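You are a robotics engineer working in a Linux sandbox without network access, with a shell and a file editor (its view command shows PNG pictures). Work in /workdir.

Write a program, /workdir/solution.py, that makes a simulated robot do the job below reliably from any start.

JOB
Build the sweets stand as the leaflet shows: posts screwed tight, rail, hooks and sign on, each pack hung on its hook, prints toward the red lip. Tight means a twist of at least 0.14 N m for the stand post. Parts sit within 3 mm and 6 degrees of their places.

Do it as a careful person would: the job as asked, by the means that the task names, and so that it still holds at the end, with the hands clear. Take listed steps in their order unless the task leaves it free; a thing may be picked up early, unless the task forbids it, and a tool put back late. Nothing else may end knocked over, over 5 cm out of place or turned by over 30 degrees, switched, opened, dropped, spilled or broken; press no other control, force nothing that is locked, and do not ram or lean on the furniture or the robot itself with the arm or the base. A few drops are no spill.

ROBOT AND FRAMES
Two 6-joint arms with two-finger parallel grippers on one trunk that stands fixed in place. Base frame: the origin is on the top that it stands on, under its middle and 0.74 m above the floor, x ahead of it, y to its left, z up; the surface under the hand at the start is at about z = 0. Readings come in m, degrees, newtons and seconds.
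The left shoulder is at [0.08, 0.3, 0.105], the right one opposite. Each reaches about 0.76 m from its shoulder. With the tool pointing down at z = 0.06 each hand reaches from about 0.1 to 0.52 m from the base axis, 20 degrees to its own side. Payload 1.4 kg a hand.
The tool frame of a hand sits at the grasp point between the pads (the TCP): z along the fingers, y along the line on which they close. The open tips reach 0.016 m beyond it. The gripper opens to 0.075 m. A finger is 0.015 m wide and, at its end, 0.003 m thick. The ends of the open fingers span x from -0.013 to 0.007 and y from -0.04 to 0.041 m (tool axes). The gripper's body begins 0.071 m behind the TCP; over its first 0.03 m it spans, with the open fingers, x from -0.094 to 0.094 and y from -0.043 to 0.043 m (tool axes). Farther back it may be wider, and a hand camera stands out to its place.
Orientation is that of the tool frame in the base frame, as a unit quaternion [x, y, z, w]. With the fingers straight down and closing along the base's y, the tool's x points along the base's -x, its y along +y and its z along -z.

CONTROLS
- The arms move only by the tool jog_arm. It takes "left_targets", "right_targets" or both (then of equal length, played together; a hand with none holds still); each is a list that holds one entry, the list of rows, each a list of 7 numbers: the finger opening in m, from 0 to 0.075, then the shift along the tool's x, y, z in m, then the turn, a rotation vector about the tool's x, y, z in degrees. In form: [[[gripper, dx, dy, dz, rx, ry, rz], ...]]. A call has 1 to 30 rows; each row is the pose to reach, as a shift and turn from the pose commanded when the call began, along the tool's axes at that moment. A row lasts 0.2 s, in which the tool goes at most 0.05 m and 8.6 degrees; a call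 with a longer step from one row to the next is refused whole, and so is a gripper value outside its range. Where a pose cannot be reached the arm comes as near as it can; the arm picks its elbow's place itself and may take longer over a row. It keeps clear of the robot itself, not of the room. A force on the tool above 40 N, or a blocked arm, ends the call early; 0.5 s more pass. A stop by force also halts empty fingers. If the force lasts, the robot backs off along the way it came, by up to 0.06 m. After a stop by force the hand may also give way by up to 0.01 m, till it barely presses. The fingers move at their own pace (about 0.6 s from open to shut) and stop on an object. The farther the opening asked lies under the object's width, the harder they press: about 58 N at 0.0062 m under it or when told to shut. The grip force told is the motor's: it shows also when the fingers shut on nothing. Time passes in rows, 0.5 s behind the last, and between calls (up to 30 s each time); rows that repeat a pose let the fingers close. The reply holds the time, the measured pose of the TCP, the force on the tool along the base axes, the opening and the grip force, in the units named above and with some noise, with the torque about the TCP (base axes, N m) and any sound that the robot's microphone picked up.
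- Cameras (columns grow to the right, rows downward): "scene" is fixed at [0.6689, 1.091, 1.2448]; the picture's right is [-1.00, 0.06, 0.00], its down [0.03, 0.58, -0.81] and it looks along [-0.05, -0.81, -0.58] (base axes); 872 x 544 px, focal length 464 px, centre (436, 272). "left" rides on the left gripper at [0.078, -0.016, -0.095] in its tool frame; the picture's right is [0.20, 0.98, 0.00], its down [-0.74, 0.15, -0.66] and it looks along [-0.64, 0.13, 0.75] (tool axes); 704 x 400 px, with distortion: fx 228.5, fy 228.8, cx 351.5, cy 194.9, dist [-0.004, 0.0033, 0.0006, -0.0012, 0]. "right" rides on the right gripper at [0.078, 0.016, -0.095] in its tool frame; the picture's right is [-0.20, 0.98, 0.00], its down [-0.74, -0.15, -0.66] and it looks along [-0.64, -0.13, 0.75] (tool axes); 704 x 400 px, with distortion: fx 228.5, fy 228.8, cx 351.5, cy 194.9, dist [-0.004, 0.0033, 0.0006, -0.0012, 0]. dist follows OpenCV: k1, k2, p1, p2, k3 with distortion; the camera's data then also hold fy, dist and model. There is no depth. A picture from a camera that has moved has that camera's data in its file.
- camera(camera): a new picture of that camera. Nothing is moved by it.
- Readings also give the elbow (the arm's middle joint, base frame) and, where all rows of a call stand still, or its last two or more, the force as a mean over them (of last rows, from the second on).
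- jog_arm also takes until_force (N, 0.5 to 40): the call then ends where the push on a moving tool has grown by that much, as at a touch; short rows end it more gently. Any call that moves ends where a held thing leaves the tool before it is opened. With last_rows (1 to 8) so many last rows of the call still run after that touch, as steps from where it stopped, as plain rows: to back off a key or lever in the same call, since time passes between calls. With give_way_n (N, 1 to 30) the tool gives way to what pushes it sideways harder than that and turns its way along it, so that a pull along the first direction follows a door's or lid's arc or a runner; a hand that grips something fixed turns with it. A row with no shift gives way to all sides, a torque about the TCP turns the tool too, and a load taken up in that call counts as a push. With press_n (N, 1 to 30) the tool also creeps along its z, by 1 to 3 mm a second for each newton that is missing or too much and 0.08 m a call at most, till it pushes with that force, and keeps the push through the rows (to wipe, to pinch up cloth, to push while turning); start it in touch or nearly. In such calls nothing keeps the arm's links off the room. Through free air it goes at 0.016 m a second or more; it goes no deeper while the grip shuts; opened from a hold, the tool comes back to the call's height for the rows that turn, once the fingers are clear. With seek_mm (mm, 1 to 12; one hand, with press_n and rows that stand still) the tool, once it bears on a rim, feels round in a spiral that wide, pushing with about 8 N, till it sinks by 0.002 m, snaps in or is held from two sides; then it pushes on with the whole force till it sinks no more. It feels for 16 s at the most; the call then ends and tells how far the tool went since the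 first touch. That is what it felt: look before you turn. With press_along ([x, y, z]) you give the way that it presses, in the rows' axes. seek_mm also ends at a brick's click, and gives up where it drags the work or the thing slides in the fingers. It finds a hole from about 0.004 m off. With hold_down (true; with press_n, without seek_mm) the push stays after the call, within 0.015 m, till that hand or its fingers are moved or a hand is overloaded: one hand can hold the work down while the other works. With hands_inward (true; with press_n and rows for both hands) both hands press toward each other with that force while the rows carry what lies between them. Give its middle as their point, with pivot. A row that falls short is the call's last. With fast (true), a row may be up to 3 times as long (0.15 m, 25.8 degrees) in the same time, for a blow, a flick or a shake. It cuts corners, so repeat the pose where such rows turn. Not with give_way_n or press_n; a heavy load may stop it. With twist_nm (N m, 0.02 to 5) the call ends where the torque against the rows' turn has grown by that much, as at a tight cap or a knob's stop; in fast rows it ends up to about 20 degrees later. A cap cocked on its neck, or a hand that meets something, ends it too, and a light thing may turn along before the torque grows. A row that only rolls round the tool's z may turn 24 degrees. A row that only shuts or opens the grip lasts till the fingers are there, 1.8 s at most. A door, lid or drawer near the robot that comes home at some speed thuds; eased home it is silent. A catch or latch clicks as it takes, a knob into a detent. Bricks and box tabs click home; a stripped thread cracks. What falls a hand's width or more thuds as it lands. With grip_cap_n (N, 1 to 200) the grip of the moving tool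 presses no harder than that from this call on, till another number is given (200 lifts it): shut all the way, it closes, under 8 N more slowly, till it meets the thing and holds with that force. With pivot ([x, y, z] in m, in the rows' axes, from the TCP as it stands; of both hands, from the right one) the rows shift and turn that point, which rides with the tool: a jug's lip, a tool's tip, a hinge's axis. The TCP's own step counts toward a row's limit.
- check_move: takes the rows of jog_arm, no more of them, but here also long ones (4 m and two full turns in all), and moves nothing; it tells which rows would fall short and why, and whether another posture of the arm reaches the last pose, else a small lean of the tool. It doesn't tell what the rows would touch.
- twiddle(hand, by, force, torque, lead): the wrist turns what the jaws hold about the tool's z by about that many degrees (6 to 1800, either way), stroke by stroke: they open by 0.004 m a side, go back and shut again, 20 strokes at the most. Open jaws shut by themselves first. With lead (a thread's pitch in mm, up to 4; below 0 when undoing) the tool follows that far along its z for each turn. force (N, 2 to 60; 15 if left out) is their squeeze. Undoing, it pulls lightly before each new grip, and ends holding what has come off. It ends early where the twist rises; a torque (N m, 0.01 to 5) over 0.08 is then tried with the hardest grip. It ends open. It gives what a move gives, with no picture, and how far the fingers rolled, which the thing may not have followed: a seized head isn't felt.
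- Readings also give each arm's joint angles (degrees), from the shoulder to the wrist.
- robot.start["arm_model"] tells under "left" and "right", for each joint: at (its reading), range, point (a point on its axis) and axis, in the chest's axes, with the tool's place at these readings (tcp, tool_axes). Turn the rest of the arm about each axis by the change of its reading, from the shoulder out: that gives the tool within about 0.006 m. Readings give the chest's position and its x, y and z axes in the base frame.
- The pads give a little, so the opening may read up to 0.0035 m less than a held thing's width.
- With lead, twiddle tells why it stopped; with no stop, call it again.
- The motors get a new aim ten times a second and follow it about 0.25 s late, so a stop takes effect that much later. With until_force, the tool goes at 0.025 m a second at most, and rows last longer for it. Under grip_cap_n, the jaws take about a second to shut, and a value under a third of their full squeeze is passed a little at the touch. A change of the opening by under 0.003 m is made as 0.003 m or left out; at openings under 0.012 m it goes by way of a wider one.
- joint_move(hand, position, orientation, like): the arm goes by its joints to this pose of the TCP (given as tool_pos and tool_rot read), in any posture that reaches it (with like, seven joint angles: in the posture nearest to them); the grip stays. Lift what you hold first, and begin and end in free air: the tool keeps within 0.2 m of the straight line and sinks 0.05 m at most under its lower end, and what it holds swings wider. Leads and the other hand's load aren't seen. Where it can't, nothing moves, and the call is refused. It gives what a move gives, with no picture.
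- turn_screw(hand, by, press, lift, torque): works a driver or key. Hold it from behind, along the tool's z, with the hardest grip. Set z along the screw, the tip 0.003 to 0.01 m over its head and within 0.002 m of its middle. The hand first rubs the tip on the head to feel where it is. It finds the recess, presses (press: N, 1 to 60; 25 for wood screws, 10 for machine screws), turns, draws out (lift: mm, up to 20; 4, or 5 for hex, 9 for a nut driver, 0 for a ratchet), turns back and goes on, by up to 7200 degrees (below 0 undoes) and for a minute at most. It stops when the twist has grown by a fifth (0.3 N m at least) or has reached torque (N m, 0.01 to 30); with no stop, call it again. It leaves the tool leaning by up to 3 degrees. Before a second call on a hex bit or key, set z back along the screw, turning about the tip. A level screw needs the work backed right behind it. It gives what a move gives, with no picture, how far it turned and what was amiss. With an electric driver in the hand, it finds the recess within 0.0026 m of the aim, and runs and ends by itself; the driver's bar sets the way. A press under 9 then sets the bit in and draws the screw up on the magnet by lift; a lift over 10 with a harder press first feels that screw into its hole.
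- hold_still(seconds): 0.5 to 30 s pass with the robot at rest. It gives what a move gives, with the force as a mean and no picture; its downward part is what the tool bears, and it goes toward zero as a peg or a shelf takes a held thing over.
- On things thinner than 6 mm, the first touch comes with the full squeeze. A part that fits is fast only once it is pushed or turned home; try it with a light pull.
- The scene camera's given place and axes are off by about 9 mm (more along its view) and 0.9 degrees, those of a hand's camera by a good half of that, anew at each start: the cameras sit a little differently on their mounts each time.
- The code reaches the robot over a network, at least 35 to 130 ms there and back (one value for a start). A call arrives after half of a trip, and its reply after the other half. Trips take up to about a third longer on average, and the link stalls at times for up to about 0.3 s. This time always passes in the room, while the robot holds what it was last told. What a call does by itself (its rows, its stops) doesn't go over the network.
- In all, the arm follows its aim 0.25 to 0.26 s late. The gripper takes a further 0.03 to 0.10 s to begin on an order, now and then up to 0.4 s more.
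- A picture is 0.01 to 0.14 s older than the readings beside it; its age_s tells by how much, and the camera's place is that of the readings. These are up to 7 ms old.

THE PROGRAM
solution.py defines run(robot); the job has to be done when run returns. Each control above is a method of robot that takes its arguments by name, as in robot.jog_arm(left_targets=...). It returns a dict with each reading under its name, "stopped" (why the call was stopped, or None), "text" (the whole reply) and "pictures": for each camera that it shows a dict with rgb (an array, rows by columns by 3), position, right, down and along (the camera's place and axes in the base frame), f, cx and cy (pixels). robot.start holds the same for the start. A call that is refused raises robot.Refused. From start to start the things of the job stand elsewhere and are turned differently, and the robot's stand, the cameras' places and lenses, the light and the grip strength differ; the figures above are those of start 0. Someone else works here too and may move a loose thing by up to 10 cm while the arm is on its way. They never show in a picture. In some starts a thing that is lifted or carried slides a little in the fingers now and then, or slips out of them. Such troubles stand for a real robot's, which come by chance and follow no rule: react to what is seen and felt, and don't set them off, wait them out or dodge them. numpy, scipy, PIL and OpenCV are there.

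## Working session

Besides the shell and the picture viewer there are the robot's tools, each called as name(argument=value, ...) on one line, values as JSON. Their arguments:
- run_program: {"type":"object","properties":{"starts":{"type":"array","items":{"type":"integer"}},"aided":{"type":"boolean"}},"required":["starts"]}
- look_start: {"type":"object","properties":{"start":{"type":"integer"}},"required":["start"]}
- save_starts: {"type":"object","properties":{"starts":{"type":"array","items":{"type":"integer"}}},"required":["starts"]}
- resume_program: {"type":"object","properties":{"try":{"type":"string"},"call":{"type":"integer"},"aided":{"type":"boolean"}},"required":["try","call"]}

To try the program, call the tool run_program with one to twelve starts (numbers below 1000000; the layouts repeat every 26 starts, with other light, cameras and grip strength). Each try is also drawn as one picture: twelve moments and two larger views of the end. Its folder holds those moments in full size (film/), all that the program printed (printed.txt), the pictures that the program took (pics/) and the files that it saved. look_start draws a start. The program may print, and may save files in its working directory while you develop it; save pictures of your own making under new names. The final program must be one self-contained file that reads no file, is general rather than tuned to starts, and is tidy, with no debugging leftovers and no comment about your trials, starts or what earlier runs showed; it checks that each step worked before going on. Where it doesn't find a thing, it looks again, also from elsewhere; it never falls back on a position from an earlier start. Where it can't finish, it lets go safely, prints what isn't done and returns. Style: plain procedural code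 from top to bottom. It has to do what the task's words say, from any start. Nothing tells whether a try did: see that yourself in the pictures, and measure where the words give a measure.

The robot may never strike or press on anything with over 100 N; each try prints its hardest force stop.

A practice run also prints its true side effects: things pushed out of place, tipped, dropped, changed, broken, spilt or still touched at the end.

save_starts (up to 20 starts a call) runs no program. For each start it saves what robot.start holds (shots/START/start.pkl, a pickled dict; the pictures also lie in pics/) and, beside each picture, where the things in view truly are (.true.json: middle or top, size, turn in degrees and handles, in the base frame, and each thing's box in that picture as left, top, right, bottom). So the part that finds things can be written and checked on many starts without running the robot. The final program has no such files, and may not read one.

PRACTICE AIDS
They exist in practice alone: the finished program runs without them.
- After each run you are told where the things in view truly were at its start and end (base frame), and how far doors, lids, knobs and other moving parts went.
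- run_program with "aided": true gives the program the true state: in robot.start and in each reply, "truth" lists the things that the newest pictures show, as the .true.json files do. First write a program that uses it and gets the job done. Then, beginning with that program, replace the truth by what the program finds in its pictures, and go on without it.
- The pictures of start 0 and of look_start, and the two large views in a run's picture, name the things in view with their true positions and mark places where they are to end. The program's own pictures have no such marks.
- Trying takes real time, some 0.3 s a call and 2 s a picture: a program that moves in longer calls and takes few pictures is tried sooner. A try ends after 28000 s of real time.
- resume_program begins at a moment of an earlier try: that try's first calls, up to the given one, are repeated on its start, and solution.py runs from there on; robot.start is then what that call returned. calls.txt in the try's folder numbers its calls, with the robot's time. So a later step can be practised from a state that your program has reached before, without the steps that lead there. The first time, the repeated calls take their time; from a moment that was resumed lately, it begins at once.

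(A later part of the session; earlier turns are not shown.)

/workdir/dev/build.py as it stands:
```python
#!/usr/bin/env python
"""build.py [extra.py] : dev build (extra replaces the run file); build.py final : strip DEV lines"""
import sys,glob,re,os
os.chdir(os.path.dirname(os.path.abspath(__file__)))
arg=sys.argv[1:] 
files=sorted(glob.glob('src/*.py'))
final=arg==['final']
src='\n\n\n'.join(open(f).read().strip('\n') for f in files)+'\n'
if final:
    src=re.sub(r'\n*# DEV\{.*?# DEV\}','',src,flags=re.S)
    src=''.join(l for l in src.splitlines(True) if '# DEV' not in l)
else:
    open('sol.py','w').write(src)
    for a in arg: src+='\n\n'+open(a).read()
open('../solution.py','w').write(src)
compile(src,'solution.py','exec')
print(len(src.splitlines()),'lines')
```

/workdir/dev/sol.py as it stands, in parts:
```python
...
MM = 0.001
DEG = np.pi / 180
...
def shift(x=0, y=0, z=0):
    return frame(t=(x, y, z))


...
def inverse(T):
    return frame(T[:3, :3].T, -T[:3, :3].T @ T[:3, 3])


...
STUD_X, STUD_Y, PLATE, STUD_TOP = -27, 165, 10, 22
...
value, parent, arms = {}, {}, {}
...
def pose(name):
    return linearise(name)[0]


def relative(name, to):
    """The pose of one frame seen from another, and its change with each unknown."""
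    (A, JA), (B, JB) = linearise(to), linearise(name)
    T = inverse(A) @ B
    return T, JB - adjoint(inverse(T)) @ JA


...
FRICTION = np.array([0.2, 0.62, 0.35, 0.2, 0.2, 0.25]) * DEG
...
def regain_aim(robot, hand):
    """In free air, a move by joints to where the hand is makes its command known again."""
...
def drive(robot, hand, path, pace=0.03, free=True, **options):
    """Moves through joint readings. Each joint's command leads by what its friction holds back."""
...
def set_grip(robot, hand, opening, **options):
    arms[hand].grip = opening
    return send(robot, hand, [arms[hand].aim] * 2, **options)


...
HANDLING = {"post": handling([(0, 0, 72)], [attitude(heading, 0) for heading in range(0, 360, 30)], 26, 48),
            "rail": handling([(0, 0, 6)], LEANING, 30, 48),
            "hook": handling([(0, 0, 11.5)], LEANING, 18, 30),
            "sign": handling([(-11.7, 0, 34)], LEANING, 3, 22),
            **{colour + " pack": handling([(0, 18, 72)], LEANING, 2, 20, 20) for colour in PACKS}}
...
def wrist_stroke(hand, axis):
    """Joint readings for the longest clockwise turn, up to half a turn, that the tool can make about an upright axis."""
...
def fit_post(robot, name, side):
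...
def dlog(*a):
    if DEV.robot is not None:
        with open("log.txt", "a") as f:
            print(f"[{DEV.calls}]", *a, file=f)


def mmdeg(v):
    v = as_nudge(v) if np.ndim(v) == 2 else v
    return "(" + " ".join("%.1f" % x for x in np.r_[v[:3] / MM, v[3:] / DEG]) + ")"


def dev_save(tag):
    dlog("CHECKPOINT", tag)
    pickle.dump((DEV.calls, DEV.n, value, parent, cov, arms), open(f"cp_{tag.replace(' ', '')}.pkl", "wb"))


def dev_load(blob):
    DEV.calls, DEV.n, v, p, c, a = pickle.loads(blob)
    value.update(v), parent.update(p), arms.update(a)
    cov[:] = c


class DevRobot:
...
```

View /workdir/v/a.png

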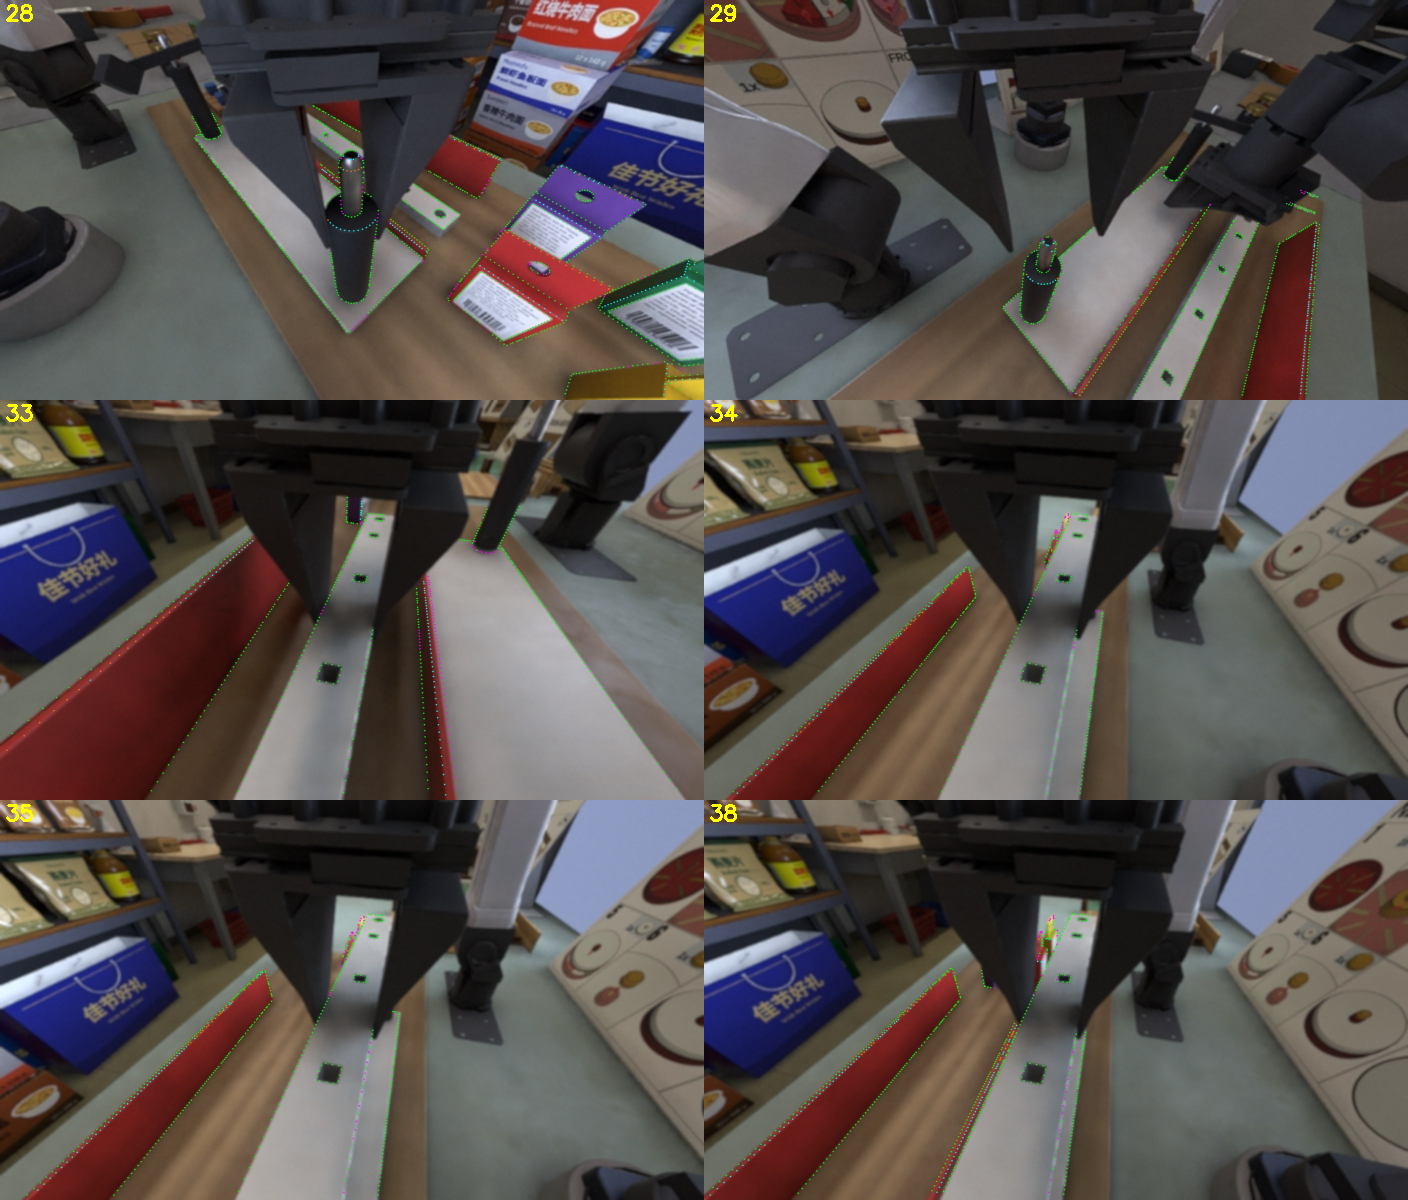

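```bash
cd /workdir/dev; cat > e4.py <<'E'
def screw_tight(robot, hand, name, place):
    dev_save('screw')
    axis = pose("foot") @ shift(*place[:2, 3], relative(hand, "foot")[0][2, 3] - MM)
    back, ahead = wrist_stroke(hand, axis)
    stroke, at = back + ahead, len(back)
    for k in range(3):
        for i in range(at,len(stroke),3):
            r=drive(robot,hand,stroke[i:i+3],free=False)
            t=[t for t in robot.camera(camera=hand)['truth'] if t['name']=='stand post' and t['centre'][1]<0]
            X=inverse(axis)@pose(hand)
            dlog(k,i,mmdeg(np.r_[X[:3,3],np.cross([0,0,-1],X[:3,2])]),r[hand+'_force'],r[hand+'_wrist_torque'],[(a['centre'],a['yaw'],a['tilt']) for a in t],(arms[hand].q/DEG).round(0))
        set_grip(robot, hand, HANDLING["post"].opening)
        drive(robot, hand, stroke[::-1])
        at = 0
        set_grip(robot, hand, 0)
    raise SystemExit
def run(robot):
    dev_load(open('/workdir/runs/019_start1/cp_post1.pkl','rb').read());robot=DevRobot(robot)
    try: fit_post(robot,'post 2',-1)
    except SystemExit: pass
E
./build.py e4.py
```

```text
1400 lines
```

resume_program(try="019_start1", call=78, aided=true)

```text
start 1: the program ran to its end; ended at 264 s after 93 calls; force stops 0; side effects: stand foot is still touched; stand post is still touched; picture: runs/020_start1/film.png
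truly, at the start (base frame, m): hook rail middle [0.325, -0.034, 0.016], turned 89.0 degrees; header sign middle [0.4, -0.034, 0.037], turned 91.0 degrees; display hook middle [0.362, 0.211, 0.028], turned 90.0 degrees; haw flakes pack middle [0.27, -0.279, 0.056], turned 94.0 degrees; display hook middle [0.362, 0.266, 0.028], turned 90.0 degrees; mint drops pack middle [0.355, -0.369, 0.056], turned 87.0 degrees; display hook middle [0.277, 0.211, 0.028], turned 90.0 degrees; ginger candy pack middle [0.27, -0.369, 0.056], turned 92.0 degrees; display hook middle [0.277, 0.266, 0.028], turned 90.0 degrees; plum candy pack middle [0.355, -0.279, 0.056], turned 85.0 degrees; stand post middle [0.17, -0.279, 0.072], turned 90.0 degrees; stand post middle [0.17, 0.211, 0.072], turned 90.0 degrees; hook block middle [0.293, 0.238, 0.017], turned 90.0 degrees; spice box middle [0.355, 0.517, 0.035], turned 87.0 degrees; sesame paste jar middle [0.235, 0.52, 0.033], turned 94.0 degrees; sweets stand board middle [0.285, -0.034, 0.004], turned 90.0 degrees
truly, at the end (base frame, m): hook rail middle [0.325, -0.035, 0.016], turned 89.0 degrees; header sign middle [0.399, -0.035, 0.037], turned 91.0 degrees; display hook middle [0.362, 0.21, 0.028], turned 90.0 degrees; haw flakes pack middle [0.27, -0.28, 0.056], turned 94.0 degrees; display hook middle [0.362, 0.265, 0.028], turned 90.0 degrees; mint drops pack middle [0.355, -0.37, 0.056], turned 87.0 degrees; display hook middle [0.277, 0.21, 0.028], turned 90.0 degrees; ginger candy pack middle [0.27, -0.37, 0.056], turned 92.0 degrees; display hook middle [0.277, 0.265, 0.028], turned 90.0 degrees; plum candy pack middle [0.355, -0.28, 0.056], turned 85.0 degrees; stand post middle [0.198, -0.2, 0.084], turned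 43.0 degrees; stand post middle [0.197, 0.13, 0.084], turned -85.0 degrees; stand foot middle [0.224, -0.035, 0.019], turned 90.0 degrees; sweets stand board middle [0.285, -0.035, 0.004], turned 90.0 degrees; hook block middle [0.292, 0.238, 0.017], turned 90.0 degrees; sweet box leaflet middle [-0.184, -0.255, 0.145], turned 88.0 degrees
```

```bash
cd /workdir/runs/020_start1; grep -A40 -B5 CHECK log.txt | cut -c1-200
```

```text
[109] o27 r fot:0.98/4 ral:1.00/1 sin:0.91/3 pur:0.87/1 yel:1.00/2 gre:0.96/0 red:0.87/1 po1:1.00/3 po2:0.88/0 |
[109] off [[0.3, 0.0, -0.3]] (0.2 -0.1 -0.3 -0.0 0.0 -0.1)
[110] lower 8 [[0.5, 1.3, 8.5]] [1.1 1.5 0. ]
[111] lower 5 [[0.8, 0.8, 2.9]] [-1.7 -0.1  1.5]
[112] lower 2 [[0.7, 1.8, 2.9]] [1.8 1.  3.5]
[112] CHECKPOINT screw
[114] 0 14 (1.5 1.2 1.4 0.5 -0.4 0.0) [-2.4, -0.3, 2.2] [0.03, -0.09, 0.06] [([0.198, -0.199, 0.086], 103.0, 0)] [ 36. -10. 118.  75.  89. -11.]
[116] 0 17 (1.5 0.2 1.3 0.3 -0.6 0.0) [2.6, 2.4, 2.1] [-0.18, 0.0, 0.07] [([0.198, -0.199, 0.086], 84.0, 0)] [ 32. -10. 118.  75.  89.   5.]
[118] 0 20 (1.4 -0.0 1.2 0.1 -0.6 0.0) [0.8, 0.4, 0.3] [-0.04, -0.02, 0.05] [([0.198, -0.199, 0.086], 64.0, 0)] [ 29. -11. 118.  75.  90.  20.]
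[120] 0 23 (1.4 -0.5 1.1 -0.1 -0.8 -0.0) [0.8, 0.9, -0.4] [0.0, -0.02, -0.04] [([0.198, -0.199, 0.086], 45.0, 0)] [ 25. -13. 120.  75.  90.  37.]
[122] 0 26 (1.2 -0.9 1.0 -0.4 -0.8 -0.0) [2.8, -0.4, 1.9] [0.0, 0.25, 0.03] [([0.198, -0.199, 0.086], 32.0, 0)] [ 23. -14. 121.  76.  90.  48.]
[127] 1 0 (-0.2 0.4 1.2 0.1 -0.0 0.0) [-2.3, -1.6, 1.5] [0.23, -0.18, 0.07] [([0.198, -0.199, 0.086], 19.0, 0)] [ 48. -21. 126.  79.  89. -90.]
[129] 1 3 (0.1 -0.3 1.1 0.0 -0.1 0.0) [-2.3, 0.7, 1.4] [-0.24, 0.24, 0.09] [([0.198, -0.2, 0.085], 1.0, 0)] [ 47. -18. 124.  77.  89. -72.]
[131] 1 6 (0.1 -0.0 1.0 -0.3 0.0 0.0) [-0.8, 0.3, 3.1] [0.02, -0.06, 0.03] [([0.198, -0.2, 0.085], -19.0, 0)] [ 45. -15. 121.  77.  90. -54.]
[133] 1 9 (0.1 0.2 1.2 -0.5 0.0 0.0) [-2.2, -1.3, 1.8] [0.21, -0.15, 0.02] [([0.198, -0.199, 0.085], -38.0, 0)] [ 42. -12. 119.  76.  90. -37.]
[135] 1 12 (0.3 -0.2 1.1 -0.0 0.1 0.0) [-1.9, 0.1, 1.3] [-0.12, -0.07, 0.05] [([0.198, -0.2, 0.085], -58.0, 0)] [ 39. -11. 118.  76.  89. -22.]
[137] 1 15 (0.4 -0.2 1.0 -0.0 -0.1 -0.0) [-2.3, -0.3, 1.8] [0.02, -0.19, 0.04] [([0.198, -0.2, 0.085], -78.0, 0)] [ 35. -10. 118.  75.  90.  -6.]
[139] 1 18 (0.4 -0.1 0.8 0.0 -0.4 0.0) [2.3, 3.4, 2.6] [-0.25, 0.08, 0.11] [([0.198, -0.2, 0.085], -97.0, 0)] [ 31. -10. 118.  75.  90.  10.]
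[141] 1 21 (0.1 -0.4 0.8 -0.1 -0.3 -0.0) [1.2, -0.2, 0.6] [0.02, 0.02, 0.03] [([0.198, -0.2, 0.085], -116.0, 0)] [ 28. -11. 119.  75.  90.  26.]
[143] 1 24 (-0.1 -0.9 0.8 0.1 -0.5 0.0) [1.9, 1.5, 1.3] [-0.12, -0.02, 0.07] [([0.198, -0.2, 0.085], -136.0, 0)] [ 24. -13. 121.  76.  90.  42.]
[145] 1 27 (-0.2 -1.0 0.8 -0.1 -0.4 -0.0) [3.0, 2.0, 2.1] [-0.22, 0.05, 0.09] [([0.198, -0.2, 0.085], -142.0, 0)] [ 23. -14. 121.  76.  90.  47.]
[150] 2 0 (-0.5 0.5 0.8 -0.1 0.3 0.0) [-2.2, -1.9, -0.2] [0.22, 0.04, 0.04] [([0.198, -0.2, 0.085], -155.0, 0)] [ 48. -21. 126.  79.  89. -90.]
[152] 2 3 (0.1 0.1 0.4 -0.4 0.3 0.0) [-2.3, 0.2, 1.1] [0.04, -0.26, 0.01] [([0.198, -0.2, 0.085], -175.0, 0)] [ 47. -17. 123.  77.  89. -72.]
[154] 2 6 (0.3 0.2 0.4 -0.1 0.1 0.0) [-1.5, 0.5, 0.8] [-0.16, 0.04, 0.0] [([0.198, -0.2, 0.085], 167.0, 0)] [ 45. -15. 122.  76.  89. -55.]
[156] 2 9 (0.8 0.1 0.4 -0.3 0.2 0.0) [-2.4, 0.5, 1.0] [-0.03, -0.08, -0.02] [([0.198, -0.2, 0.085], 147.0, 0)] [ 42. -12. 120.  76.  90. -38.]
[158] 2 12 (0.8 -0.0 0.3 -0.1 0.2 0.0) [-1.4, 0.0, 1.7] [0.03, -0.05, 0.06] [([0.198, -0.2, 0.085], 127.0, 0)] [ 38. -10. 118.  75.  89. -21.]
[160] 2 15 (0.9 -0.2 0.4 -0.1 0.0 0.0) [-2.8, -1.3, 0.1] [0.16, -0.18, 0.05] [([0.198, -0.2, 0.085], 108.0, 0)] [ 35. -10. 118.  75.  90.  -6.]
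[162] 2 18 (0.8 -0.5 0.1 -0.0 -0.0 -0.0) [0.8, 1.2, 0.9] [0.03, -0.1, 0.05] [([0.198, -0.2, 0.085], 88.0, 0)] [ 31. -10. 118.  75.  90.  10.]
[164] 2 21 (0.7 -0.9 0.1 -0.0 -0.2 -0.0) [2.5, 1.1, 1.1] [-0.04, 0.09, 0.05] [([0.198, -0.2, 0.084], 69.0, 0)] [ 27. -11. 119.  75.  90.  26.]
[166] 2 24 (0.5 -1.0 0.1 -0.4 -0.3 -0.0) [1.9, -0.3, -0.9] [0.17, 0.08, 0.05] [([0.198, -0.2, 0.084], 49.0, 0)] [ 24. -13. 120.  76.  90.  42.]
[168] 2 27 (0.4 -0.8 0.0 -0.4 -0.3 -0.0) [0.6, -0.4, 0.0] [0.23, -0.31, 0.06] [([0.198, -0.2, 0.084], 43.0, 0)] [ 23. -14. 121.  76.  90.  47.]
```

```bash
cd /workdir/dev; cat > e5.py <<'E'
def run(robot):
    dev_load(open('/workdir/runs/020_start1/cp_screw.pkl','rb').read());robot=DevRobot(robot)
    hand='right';arm=arms[hand];F0=FRICTION.copy()
    axis = pose("foot") @ shift(STUD_X*MM,-STUD_Y*MM, relative(hand, "foot")[0][2, 3] - MM)
    back, ahead = wrist_stroke(hand, axis)
    stroke, at = back + ahead, len(back)
    def regrip(q):
        set_grip(robot, hand, .048);a=arm.aim;arm.aim_known=False;regain_aim(robot,hand);drive(robot,hand,q);set_grip(robot,hand,0)
    for label,fine,lead,tw in (('fast',1,1,.2),('fast',1,1,.1),('slow',2,1,.1),('nolead',1,0,.1),('half',1,.5,.1),('slownolead',2,0,.1)):
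        out=[]
        for k in range(4):
            S=stroke if k%2==0 else stroke[::-1]
            now=np.linalg.norm(np.array(S) - arm.q, axis=1).argmin()
            if now>0: regrip(S[now::-1])
            FRICTION[:]=F0*lead
            way=[a+(b-a)*(i+1)/fine for a,b in zip(S,S[1:]) for i in range(fine)]
            r=drive(robot,hand,way,free=False,twist_nm=tw);FRICTION[:]=F0
            now=np.linalg.norm(np.array(S) - arm.q, axis=1).argmin()
            out.append('%s%d(%.2f)'%('STOP' if r['stopped'] else '',now,r[hand+'_wrist_torque'][2]))
        print(label,tw,*out)
E
./build.py e5.py
```

```text
1400 lines
```

resume_program(try="020_start1", call=112, aided=true)

```text
start 1: the program ran to its end; ended at 484 s after 36 calls; force stops 0; side effects: stand foot is still touched; stand post is still touched; picture: runs/021_start1/film.png
truly, at the start (base frame, m): hook rail middle [0.325, -0.034, 0.016], turned 89.0 degrees; header sign middle [0.4, -0.034, 0.037], turned 91.0 degrees; display hook middle [0.362, 0.211, 0.028], turned 90.0 degrees; haw flakes pack middle [0.27, -0.279, 0.056], turned 94.0 degrees; display hook middle [0.362, 0.266, 0.028], turned 90.0 degrees; mint drops pack middle [0.355, -0.369, 0.056], turned 87.0 degrees; display hook middle [0.277, 0.211, 0.028], turned 90.0 degrees; ginger candy pack middle [0.27, -0.369, 0.056], turned 92.0 degrees; display hook middle [0.277, 0.266, 0.028], turned 90.0 degrees; plum candy pack middle [0.355, -0.279, 0.056], turned 85.0 degrees; stand post middle [0.17, -0.279, 0.072], turned 90.0 degrees; stand post middle [0.17, 0.211, 0.072], turned 90.0 degrees; hook block middle [0.293, 0.238, 0.017], turned 90.0 degrees; spice box middle [0.355, 0.517, 0.035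], turned 87.0 degrees; sesame paste jar middle [0.235, 0.52, 0.033], turned 94.0 degrees; sweets stand board middle [0.285, -0.034, 0.004], turned 90.0 degrees
truly, at the end (base frame, m): hook rail middle [0.324, -0.036, 0.016], turned 89.0 degrees; header sign middle [0.399, -0.036, 0.037], turned 91.0 degrees; display hook middle [0.361, 0.209, 0.028], turned 90.0 degrees; haw flakes pack middle [0.27, -0.281, 0.056], turned 94.0 degrees; display hook middle [0.361, 0.264, 0.028], turned 90.0 degrees; mint drops pack middle [0.355, -0.371, 0.056], turned 87.0 degrees; display hook middle [0.276, 0.209, 0.028], turned 90.0 degrees; ginger candy pack middle [0.27, -0.371, 0.056], turned 92.0 degrees; display hook middle [0.276, 0.264, 0.028], turned 90.0 degrees; plum candy pack middle [0.355, -0.281, 0.056], turned 85.0 degrees; stand post middle [0.197, -0.201, 0.086], turned 122.0 degrees; stand post middle [0.197, 0.129, 0.084], turned -85.0 degrees; stand foot middle [0.223, -0.036, 0.019], turned 90.0 degrees; sweets stand board middle [0.284, -0.036, 0.004], turned 90.0 degrees; hook block middle [0.292, 0.237, 0.017], turned 90.0 degrees; sweet box leaflet middle [-0.184, -0.255, 0.145], turned 88.0 degrees
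fast 0.2 27(0.11) 27(-0.03) 27(0.09) 27(-0.07)
fast 0.1 27(0.11) 27(-0.01) 27(0.09) 27(0.01)
slow 0.1 27(0.05) 27(0.02) 27(0.06) 27(0.01)
nolead 0.1 27(0.05) 27(-0.06) 27(0.12) 27(-0.09)
half 0.1 27(0.06) 27(-0.04) 27(0.09) 27(0.00)
slownolead 0.1 27(0.05) 27(-0.03) 27(0.04) 27(-0.04)
```

```bash
cd /workdir; ls dev dev/src runs; wc -l dev/src/*.py
```

```text
dev:
ba.py
ba1.py
ba2.pkl
ba2.py
bl.py
build.py
cal0.py
cs.pkl
dv.py
e1.py
e2.py
e3.py
e4.py
e5.py
e_fr.py
e_settle.py
e_survey.py
exp_head.py
fg.py
fg2.py
fg3.py
fr.py
fr2.py
fr3.py
fr4.py
gen_look.py
gen_survey.py
kin.py
mont.py
sol.py
src
t1.pkl
t1.py
t10.py
t2.py
t3.py
t4.pkl
t4.py
t5.py
t6.py
t7.pkl
t7.py
t8.py
t9.py
vis0.py

dev/src:
00_head.py
10_geometry.py
20_parts.py
30_belief.py
40_arms.py
50_vision.py
60_moves.py
70_handling.py
80_job.py
90_dev.py

runs:
002_start1
004_start15
005_start0
006_start0
007_start0
008_start0
009_start0
010_start0
011_start0
012_start0
012_start3
013_start0
014_start0
015_start1
015_start2
015_start4
015_start5
015_start6
015_start7
015_start8
015_start9
016_start1
017_start1
018_start1
019_start1
020_start1
021_start1
   17 dev/src/00_head.py
   65 dev/src/10_geometry.py
  141 dev/src/20_parts.py
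  108 dev/src/30_belief.py
  125 dev/src/40_arms.py
  380 dev/src/50_vision.py
  139 dev/src/60_moves.py
  185 dev/src/70_handling.py
  134 dev/src/80_job.py
   66 dev/src/90_dev.py
 1360 total
```

```bash
cd /workdir/dev; cat src/00_head.py src/10_geometry.py src/20_parts.py src/30_belief.py
```

```text
"""Builds the sweets stand: posts, rail, hooks, sign, packs."""
from types import SimpleNamespace

import cv2
import numpy as np
from scipy.linalg import eigvalsh
from scipy.spatial import ConvexHull
from scipy.spatial.transform import Rotation
import pickle  # DEV

MM = 0.001
DEG = np.pi / 180
HANDS = ("left", "right")


class Trouble(Exception):
    """A step did not work out."""
# ---------------------------------------------------------------- rigid motions

def frame(R=np.eye(3), t=(0, 0, 0)):
    T = np.eye(4)
    T[:3, :3], T[:3, 3] = R, t
    return T


def rotation(vector):
    return cv2.Rodrigues(np.asarray(vector, float))[0]


def shift(x=0, y=0, z=0):
    return frame(t=(x, y, z))


def turn(x=0, y=0, z=0):
    """A turn by these angles in degrees, about x first and about z last."""
    return frame(Rotation.from_euler("xyz", (x, y, z), degrees=True).as_matrix())


def nudge(v):
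    """The motion of a shift v[:3] and a rotation vector v[3:]."""
    return frame(rotation(v[3:]), v[:3])


def as_nudge(T):
    return np.r_[T[:3, 3], Rotation.from_matrix(T[:3, :3]).as_rotvec()]


def inverse(T):
    return frame(T[:3, :3].T, -T[:3, :3].T @ T[:3, 3])


def apply(T, points):
    return points @ T[:3, :3].T + T[:3, 3]


def adjoint(T):
    """Turns a small motion in the frame T into the same motion in T's parent frame."""
    R, (x, y, z) = T[:3, :3], T[:3, 3]
    A = np.zeros((6, 6))
    A[:3, :3] = A[3:, 3:] = R
    A[:3, 3:] = np.array([[0, -z, y], [z, 0, -x], [-y, x, 0]]) @ R
    return A


def between(A, B, share):
    v = as_nudge(inverse(A) @ B)
    return A @ nudge(v * share)


def apart(A, B):
    """Distance (m) and angle (rad) between two poses."""
    v = as_nudge(inverse(A) @ B)
    return np.linalg.norm(v[:3]), np.linalg.norm(v[3:])


def unit(v):
    return v / (np.linalg.norm(v, axis=-1, keepdims=True) + 1e-12)


def spread(mm, degrees):
    """Standard deviations of a pose; each argument is one number or one for each axis."""
    return np.r_[np.broadcast_to(mm, 3) * MM, np.broadcast_to(degrees, 3) * DEG]
# ---------------------------------------------------------------- shapes
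# Parts are made of convex solids, given in mm. A part's x points to its front, its z up.

def solid(colour, corners):
    """A convex solid: its planes, points on its skin, and points on its edges with the normals that meet there."""
    corners = np.array(corners, float) * MM
    hull = ConvexHull(corners)
    edges = []
    for face, others in enumerate(hull.neighbors):
        for k, other in enumerate(others):
            one, two = hull.equations[[face, other], :3]
            if face < other and one @ two < 0.9999:
                edges += edge_points(*corners[np.delete(hull.simplices[face], k)], one, two)
    skin = np.concatenate([face_points(*corners[face]) for face in hull.simplices])
    skin = skin[np.unique(skin // (4 * MM), axis=0, return_index=True)[1]]
    return SimpleNamespace(colour=colour, corners=corners, edges=np.array(edges), facing=np.zeros(3),
                           planes=np.unique(hull.equations.round(7), axis=0), skin=np.r_[corners, skin])


def face_points(a, b, c):
    u, v = np.meshgrid(*(np.linspace(0, 1, int(np.linalg.norm(end - a) / (3 * MM)) + 2) for end in (b, c)))
    within = u + v <= 1
    return a + np.outer(u[within], b - a) + np.outer(v[within], c - a)


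def edge_points(a, b, one, two):
    count = int(np.linalg.norm(b - a) / (3 * MM)) + 1
    return [(a + (b - a) * (i + 0.5) / count, b - a, one, two) for i in range(count)]


def box(colour, xs, ys, zs):
    return solid(colour, [(x, y, z) for x in xs for y in ys for z in zs])


def circle(centre, radius, normal=(0, 0, 1), sides=20):
    normal = unit(np.array(normal, float))
    u = np.cross((0, 1, 0), normal)
    angles = (np.arange(sides) + 0.5) * 2 * np.pi / sides
    radius = radius * 2 / (1 + np.cos(np.pi / sides)) if sides > 4 else radius * np.sqrt(2)
    return centre + radius * (np.outer(np.cos(angles), u) + np.outer(np.sin(angles), np.cross(normal, u)))


def cylinder(colour, a, b, radius, end_radius=None):
    axis = np.subtract(b, a)
    return solid(colour, np.r_[circle(a, radius, axis), circle(b, end_radius or radius, axis)])


def rim(colour, corners, normal):
    """The border of a face of that colour, which lies to the right on the way from corner to corner."""
    corners, normal = np.array(corners, float) * MM, np.array(normal, float)
    edges = [point for a, b in zip(corners, np.roll(corners, -1, 0))
             for point in edge_points(a, b, normal, unit(np.cross(normal, b - a)))]
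    return SimpleNamespace(colour=colour, edges=np.array(edges))


def hole(colour, centre, radius, normal=(0, 0, 1), sides=20):
    return rim(colour, circle(centre, radius, normal, sides), normal)


def top_face(xs, ys, z):
    return rim("white", [(xs[0], ys[0], z), (xs[0], ys[1], z), (xs[1], ys[1], z), (xs[1], ys[0], z)], (0, 0, 1))


def shape(solids, rims=()):
    """White solids show no clear edges where they lie in the shade, so only their rims count."""
    drawn = [one for one in solids if one.colour != "white"]
    pieces = drawn + list(rims)
    counts = [len(piece.edges) for piece in pieces]
    return SimpleNamespace(solids=solids, colour=solids[0].colour,
                           edges=np.concatenate([piece.edges for piece in pieces]),
                           corners=np.concatenate([one.corners for one in solids]),
                           edge_colour=np.repeat([piece.colour for piece in pieces], counts),
                           is_rim=np.repeat(np.arange(len(pieces)) >= len(drawn), counts))


def pack_shape(colour):
    label = box("white", (-10.1, -9), (-21, 21), (3.7, 62))
    label.facing = np.array([-1, 0, 0])
    return shape([box(colour, (-10, 10), (-25, 25), (0, 66)), box(colour, (-1, 1), (-25, 25), (66, 95)), label],
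                 [rim("white", [(-10.1, -21, 3.7), (-10.1, 21, 3.7), (-10.1, 21, 62), (-10.1, -21, 62)], (-1, 0, 0))]
                 + [hole(colour, (side, 0, 83), 4.5, (side, 0, 0)) for side in (-1, 1)])


BOARD_TOP = 8 * MM
STUD_X, STUD_Y, PLATE, STUD_TOP = -27, 165, 10, 22
POST_BODY, POST_TOP, RAIL_HEIGHT = 96, 128, 16
HOOK_Y = (117, 39, -39, -117)
PACKS = ("purple", "yellow", "green", "red")
ROD = np.array([(9, 0, 7.5), (61.3, 0, 16.1)])
SHAPES = {
    "foot": shape([box("white", (-49.7, 44.6), (-184.6, 184.6), (0, 9.2)),
                   box("red", (44.6, 48.8), (-184.6, 184.6), (0, 21.6))]
                  + [cylinder("metal", (STUD_X, y, 9.2), (STUD_X, y, 20.7), 3.9) for y in (-STUD_Y, STUD_Y)],
                  [top_face((-49.7, 44.6), (-184.6, 184.6), 9.2)]),
    "rail": shape([box("white", (-15, 15), (-180, 180), (0, 15.6))],
                  [top_face((-15, 15), (-180, 180), 15.6)]
                  + [hole("white", (0, y, 15.6), 5.7) for y in (-STUD_Y, STUD_Y)]
                  + [hole("white", (0, y, 15.6), 4.5, sides=4) for y in HOOK_Y]),
    "sign": shape([box("red", (-13.3, -10.1), (-178, 178), (0, 58))]
                  + [cylinder("red", (0, y, 0), (0, y, 22), 12.3) for y in (-STUD_Y, STUD_Y)],
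                  [hole("red", (0, y, 22), 5.4) for y in (-STUD_Y, STUD_Y)]),
    "post": shape([cylinder("black", (0, 0, 0), (0, 0, POST_BODY), 13),
                   cylinder("metal", (0, 0, POST_BODY), (0, 0, 124), 5),
                   cylinder("metal", (0, 0, 124), (0, 0, POST_TOP), 5, 3)]),
    "hook": shape([box("blue", (-8.8, 8.8), (-8.8, 8.8), (0, 17.3)), cylinder("metal", *ROD, 1.5)]),
    **{colour + " pack": pack_shape(colour) for colour in PACKS}}
KIND = {"foot": "foot", "rail": "rail", "sign": "sign",
        **{colour + " pack": colour + " pack" for colour in PACKS},
        **{f"post {i + 1}": "post" for i in range(2)}, **{f"hook {i + 1}": "hook" for i in range(4)}}

# How each kind of part may rest: its pose over a spot of the board, and by how much that may vary.
STANDING = shift(z=BOARD_TOP), spread((30, 30, 0.1), (0.05, 0.05, 10))
RESTS = {kind: [STANDING] for kind in SHAPES}
RESTS["hook"] = [(shift(z=BOARD_TOP + 18 * MM), spread((30, 30, 0.4), (1, 1, 10)))]

HOOK_SEAT = box("wood", (-25, 70), (-30, 30), (-18, 0))

# The hand in its tool frame. A finger's y counts outward from its pad.
TIP, PINCH = shift(1.25 * MM, 0, 16 * MM), shift(z=8 * MM)
FINGER = [solid("black", [(8.5, 0, 17), (-6, 0, 17), (7, 3.5, 15), (-6, 3, 16), (8.5, 0, -12), (7.5, 7.6, -12),
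                          (-22, 0, -3), (-28, 0, -12), (-26, 7.6, -12)]),
          solid("black", [(8.5, 0, -12), (7.5, 7.6, -12), (-28, 0, -12), (-26, 7.6, -12), (-44, 0, -35),
                          (8.5, 23, -48), (-44, 23, -48), (8.5, 0, -64), (8.5, 26, -64), (-50, 0, -64), (-50, 26, -64)])]
FINGER_EDGES = np.array([[(6.2, 3, 13.4), (6.7, 7.1, -11.5)], [(6.7, 7.1, -11.5), (7.2, 21.9, -48)],
                         [(7.9, 0, 16.1), (-5.2, 0, 16.4)], [(-5.2, 0, 16.4), (-21.4, 0, -3)],
                         [(-21.4, 0, -3), (-43.3, 0, -35)]]) * MM
PALM = [box("black", (-75, 0), (-55, 55), (-101, -60)), box("black", (-80, -5), (-35, 35), (-190, -101))]
CAMERA_BODY = box("black", (-5, 94), (-43, 43), (-135, -78))


def inside(one, points):
    """How far the points lie inside a solid; below zero outside."""
    return -(points @ one.planes[:, :3].T + one.planes[:, 3]).max(1)


def crossed(one, eye, points):
    """Whether the lines of sight from the eye to the points pass through a solid."""
    start = one.planes[:, :3] @ eye + one.planes[:, 3] + 0.25 * MM
    slope = (points - eye) @ one.planes[:, :3].T
    share = -start / np.where(slope == 0, 1e-12, slope)
    return np.where(slope < 0, share, 0).max(1) < np.where(slope >= 0, share, 1).min(1).clip(max=1)
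# ---------------------------------------------------------------- belief
# One Kalman filter holds the pose of every part and all that is off in the arms and cameras.
# Each unknown has six numbers. A pose is kept relative to its parent: the room, a hand or a part.

ARM_UNKNOWNS = [hand + what for hand in HANDS for what in (" base", " zero", " slack", "", " camera")]
SLOT = {name: slice(6 * i, 6 * i + 6) for i, name in enumerate(ARM_UNKNOWNS + list(KIND))}
SLACK = np.full(6, 0.07 * DEG)
DRIFT = spread(0.5, 0.1)
cov = np.zeros((6 * len(SLOT),) * 2)
value, parent, arms = {}, {}, {}


def assume(name, guess, sigma, on=None):
    """Starts an unknown afresh."""
    value[name], parent[name] = guess, on
    cov[SLOT[name], :] = cov[:, SLOT[name]] = 0
    loosen(name, sigma)


def turned_spread(sigma, axes):
    """The covariance of a spread that is given along other axes."""
    A = adjoint(axes)
    return A @ np.diag(np.square(sigma)) @ A.T


def loosen(name, sigma, axes=np.eye(4)):
    cov[SLOT[name], SLOT[name]] += turned_spread(sigma, axes)


def fade(name, keep, sigma):
    """Lets an error that changes as the arm moves fall back to its usual spread."""
    keep = np.broadcast_to(keep, 6)
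    old = value[name]
    value[name] = old * keep if old.ndim == 1 else nudge(as_nudge(old) * keep)
    cov[SLOT[name], :] *= keep[:, None]
    cov[:, SLOT[name]] *= keep
    loosen(name, sigma * np.sqrt(1 - keep ** 2))


def correct(step):
    for name, old in value.items():
        value[name] = old + step[SLOT[name]] if old.ndim == 1 else old @ nudge(step[SLOT[name]])


def chain(hand, q):
    """The tool's pose at these joint angles, and what each joint does to it in the tool's axes."""
    arm = arms[hand]
    T, screws = arm.chest, np.zeros((6, 6))
    for j, (axis, point) in enumerate(zip(arm.axes, arm.points)):
        screws[:, j] = adjoint(T) @ arm.screws[j]
        R = rotation(axis * (q[j] - arm.at[j]))
        T = T @ frame(R, point - R @ point)
    T = T @ arm.tool
    return T, adjoint(inverse(T)) @ screws


def true_chain(hand, q):
    """Like chain, but where the hand truly is when its joints read q."""
    T, screws = chain(hand, q + value[hand + " zero"] + value[hand + " slack"])
    return value[hand + " base"] @ T @ value[hand], screws


def linearise(name):
    """The pose in the room, and how it changes (in its own axes) with each unknown."""
    J = np.zeros((6, len(cov)))
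    if name is None:
        return np.eye(4), J
    if name in HANDS:
        T, screws = true_chain(name, arms[name].q)
        J[:, SLOT[name + " base"]] = adjoint(inverse(T) @ value[name + " base"])
        J[:, SLOT[name + " zero"]] = J[:, SLOT[name + " slack"]] = screws
    else:
        T, J = linearise(parent[name])
        T, J = T @ value[name], adjoint(inverse(value[name])) @ J
    J[:, SLOT[name]] += np.eye(6)
    return T, J


def pose(name):
    return linearise(name)[0]


def relative(name, to):
    """The pose of one frame seen from another, and its change with each unknown."""
    (A, JA), (B, JB) = linearise(to), linearise(name)
    T = inverse(A) @ B
    return T, JB - adjoint(inverse(T)) @ JA


def hand_over(name, to):
    """From now on the part rides with another parent."""
    value[name], J = relative(name, to)
    parent[name] = to
    cov[SLOT[name], :] = J @ cov
    cov[:, SLOT[name]] = cov @ J.T


def insist(name, to, target, noise):
    """Takes in the knowledge that one frame lies at target, seen from another."""
    total = np.zeros(len(cov))
    for _ in range(3):
        T, J = relative(name, to)
        gain = cov @ J.T @ np.linalg.inv(J @ cov @ J.T + noise)
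        step = gain @ (as_nudge(inverse(T) @ target) + J @ total) - total
        correct(step)
        total += step
    cov[:] = cov - gain @ J @ cov
    cov[:] = (cov + cov.T) / 2
```

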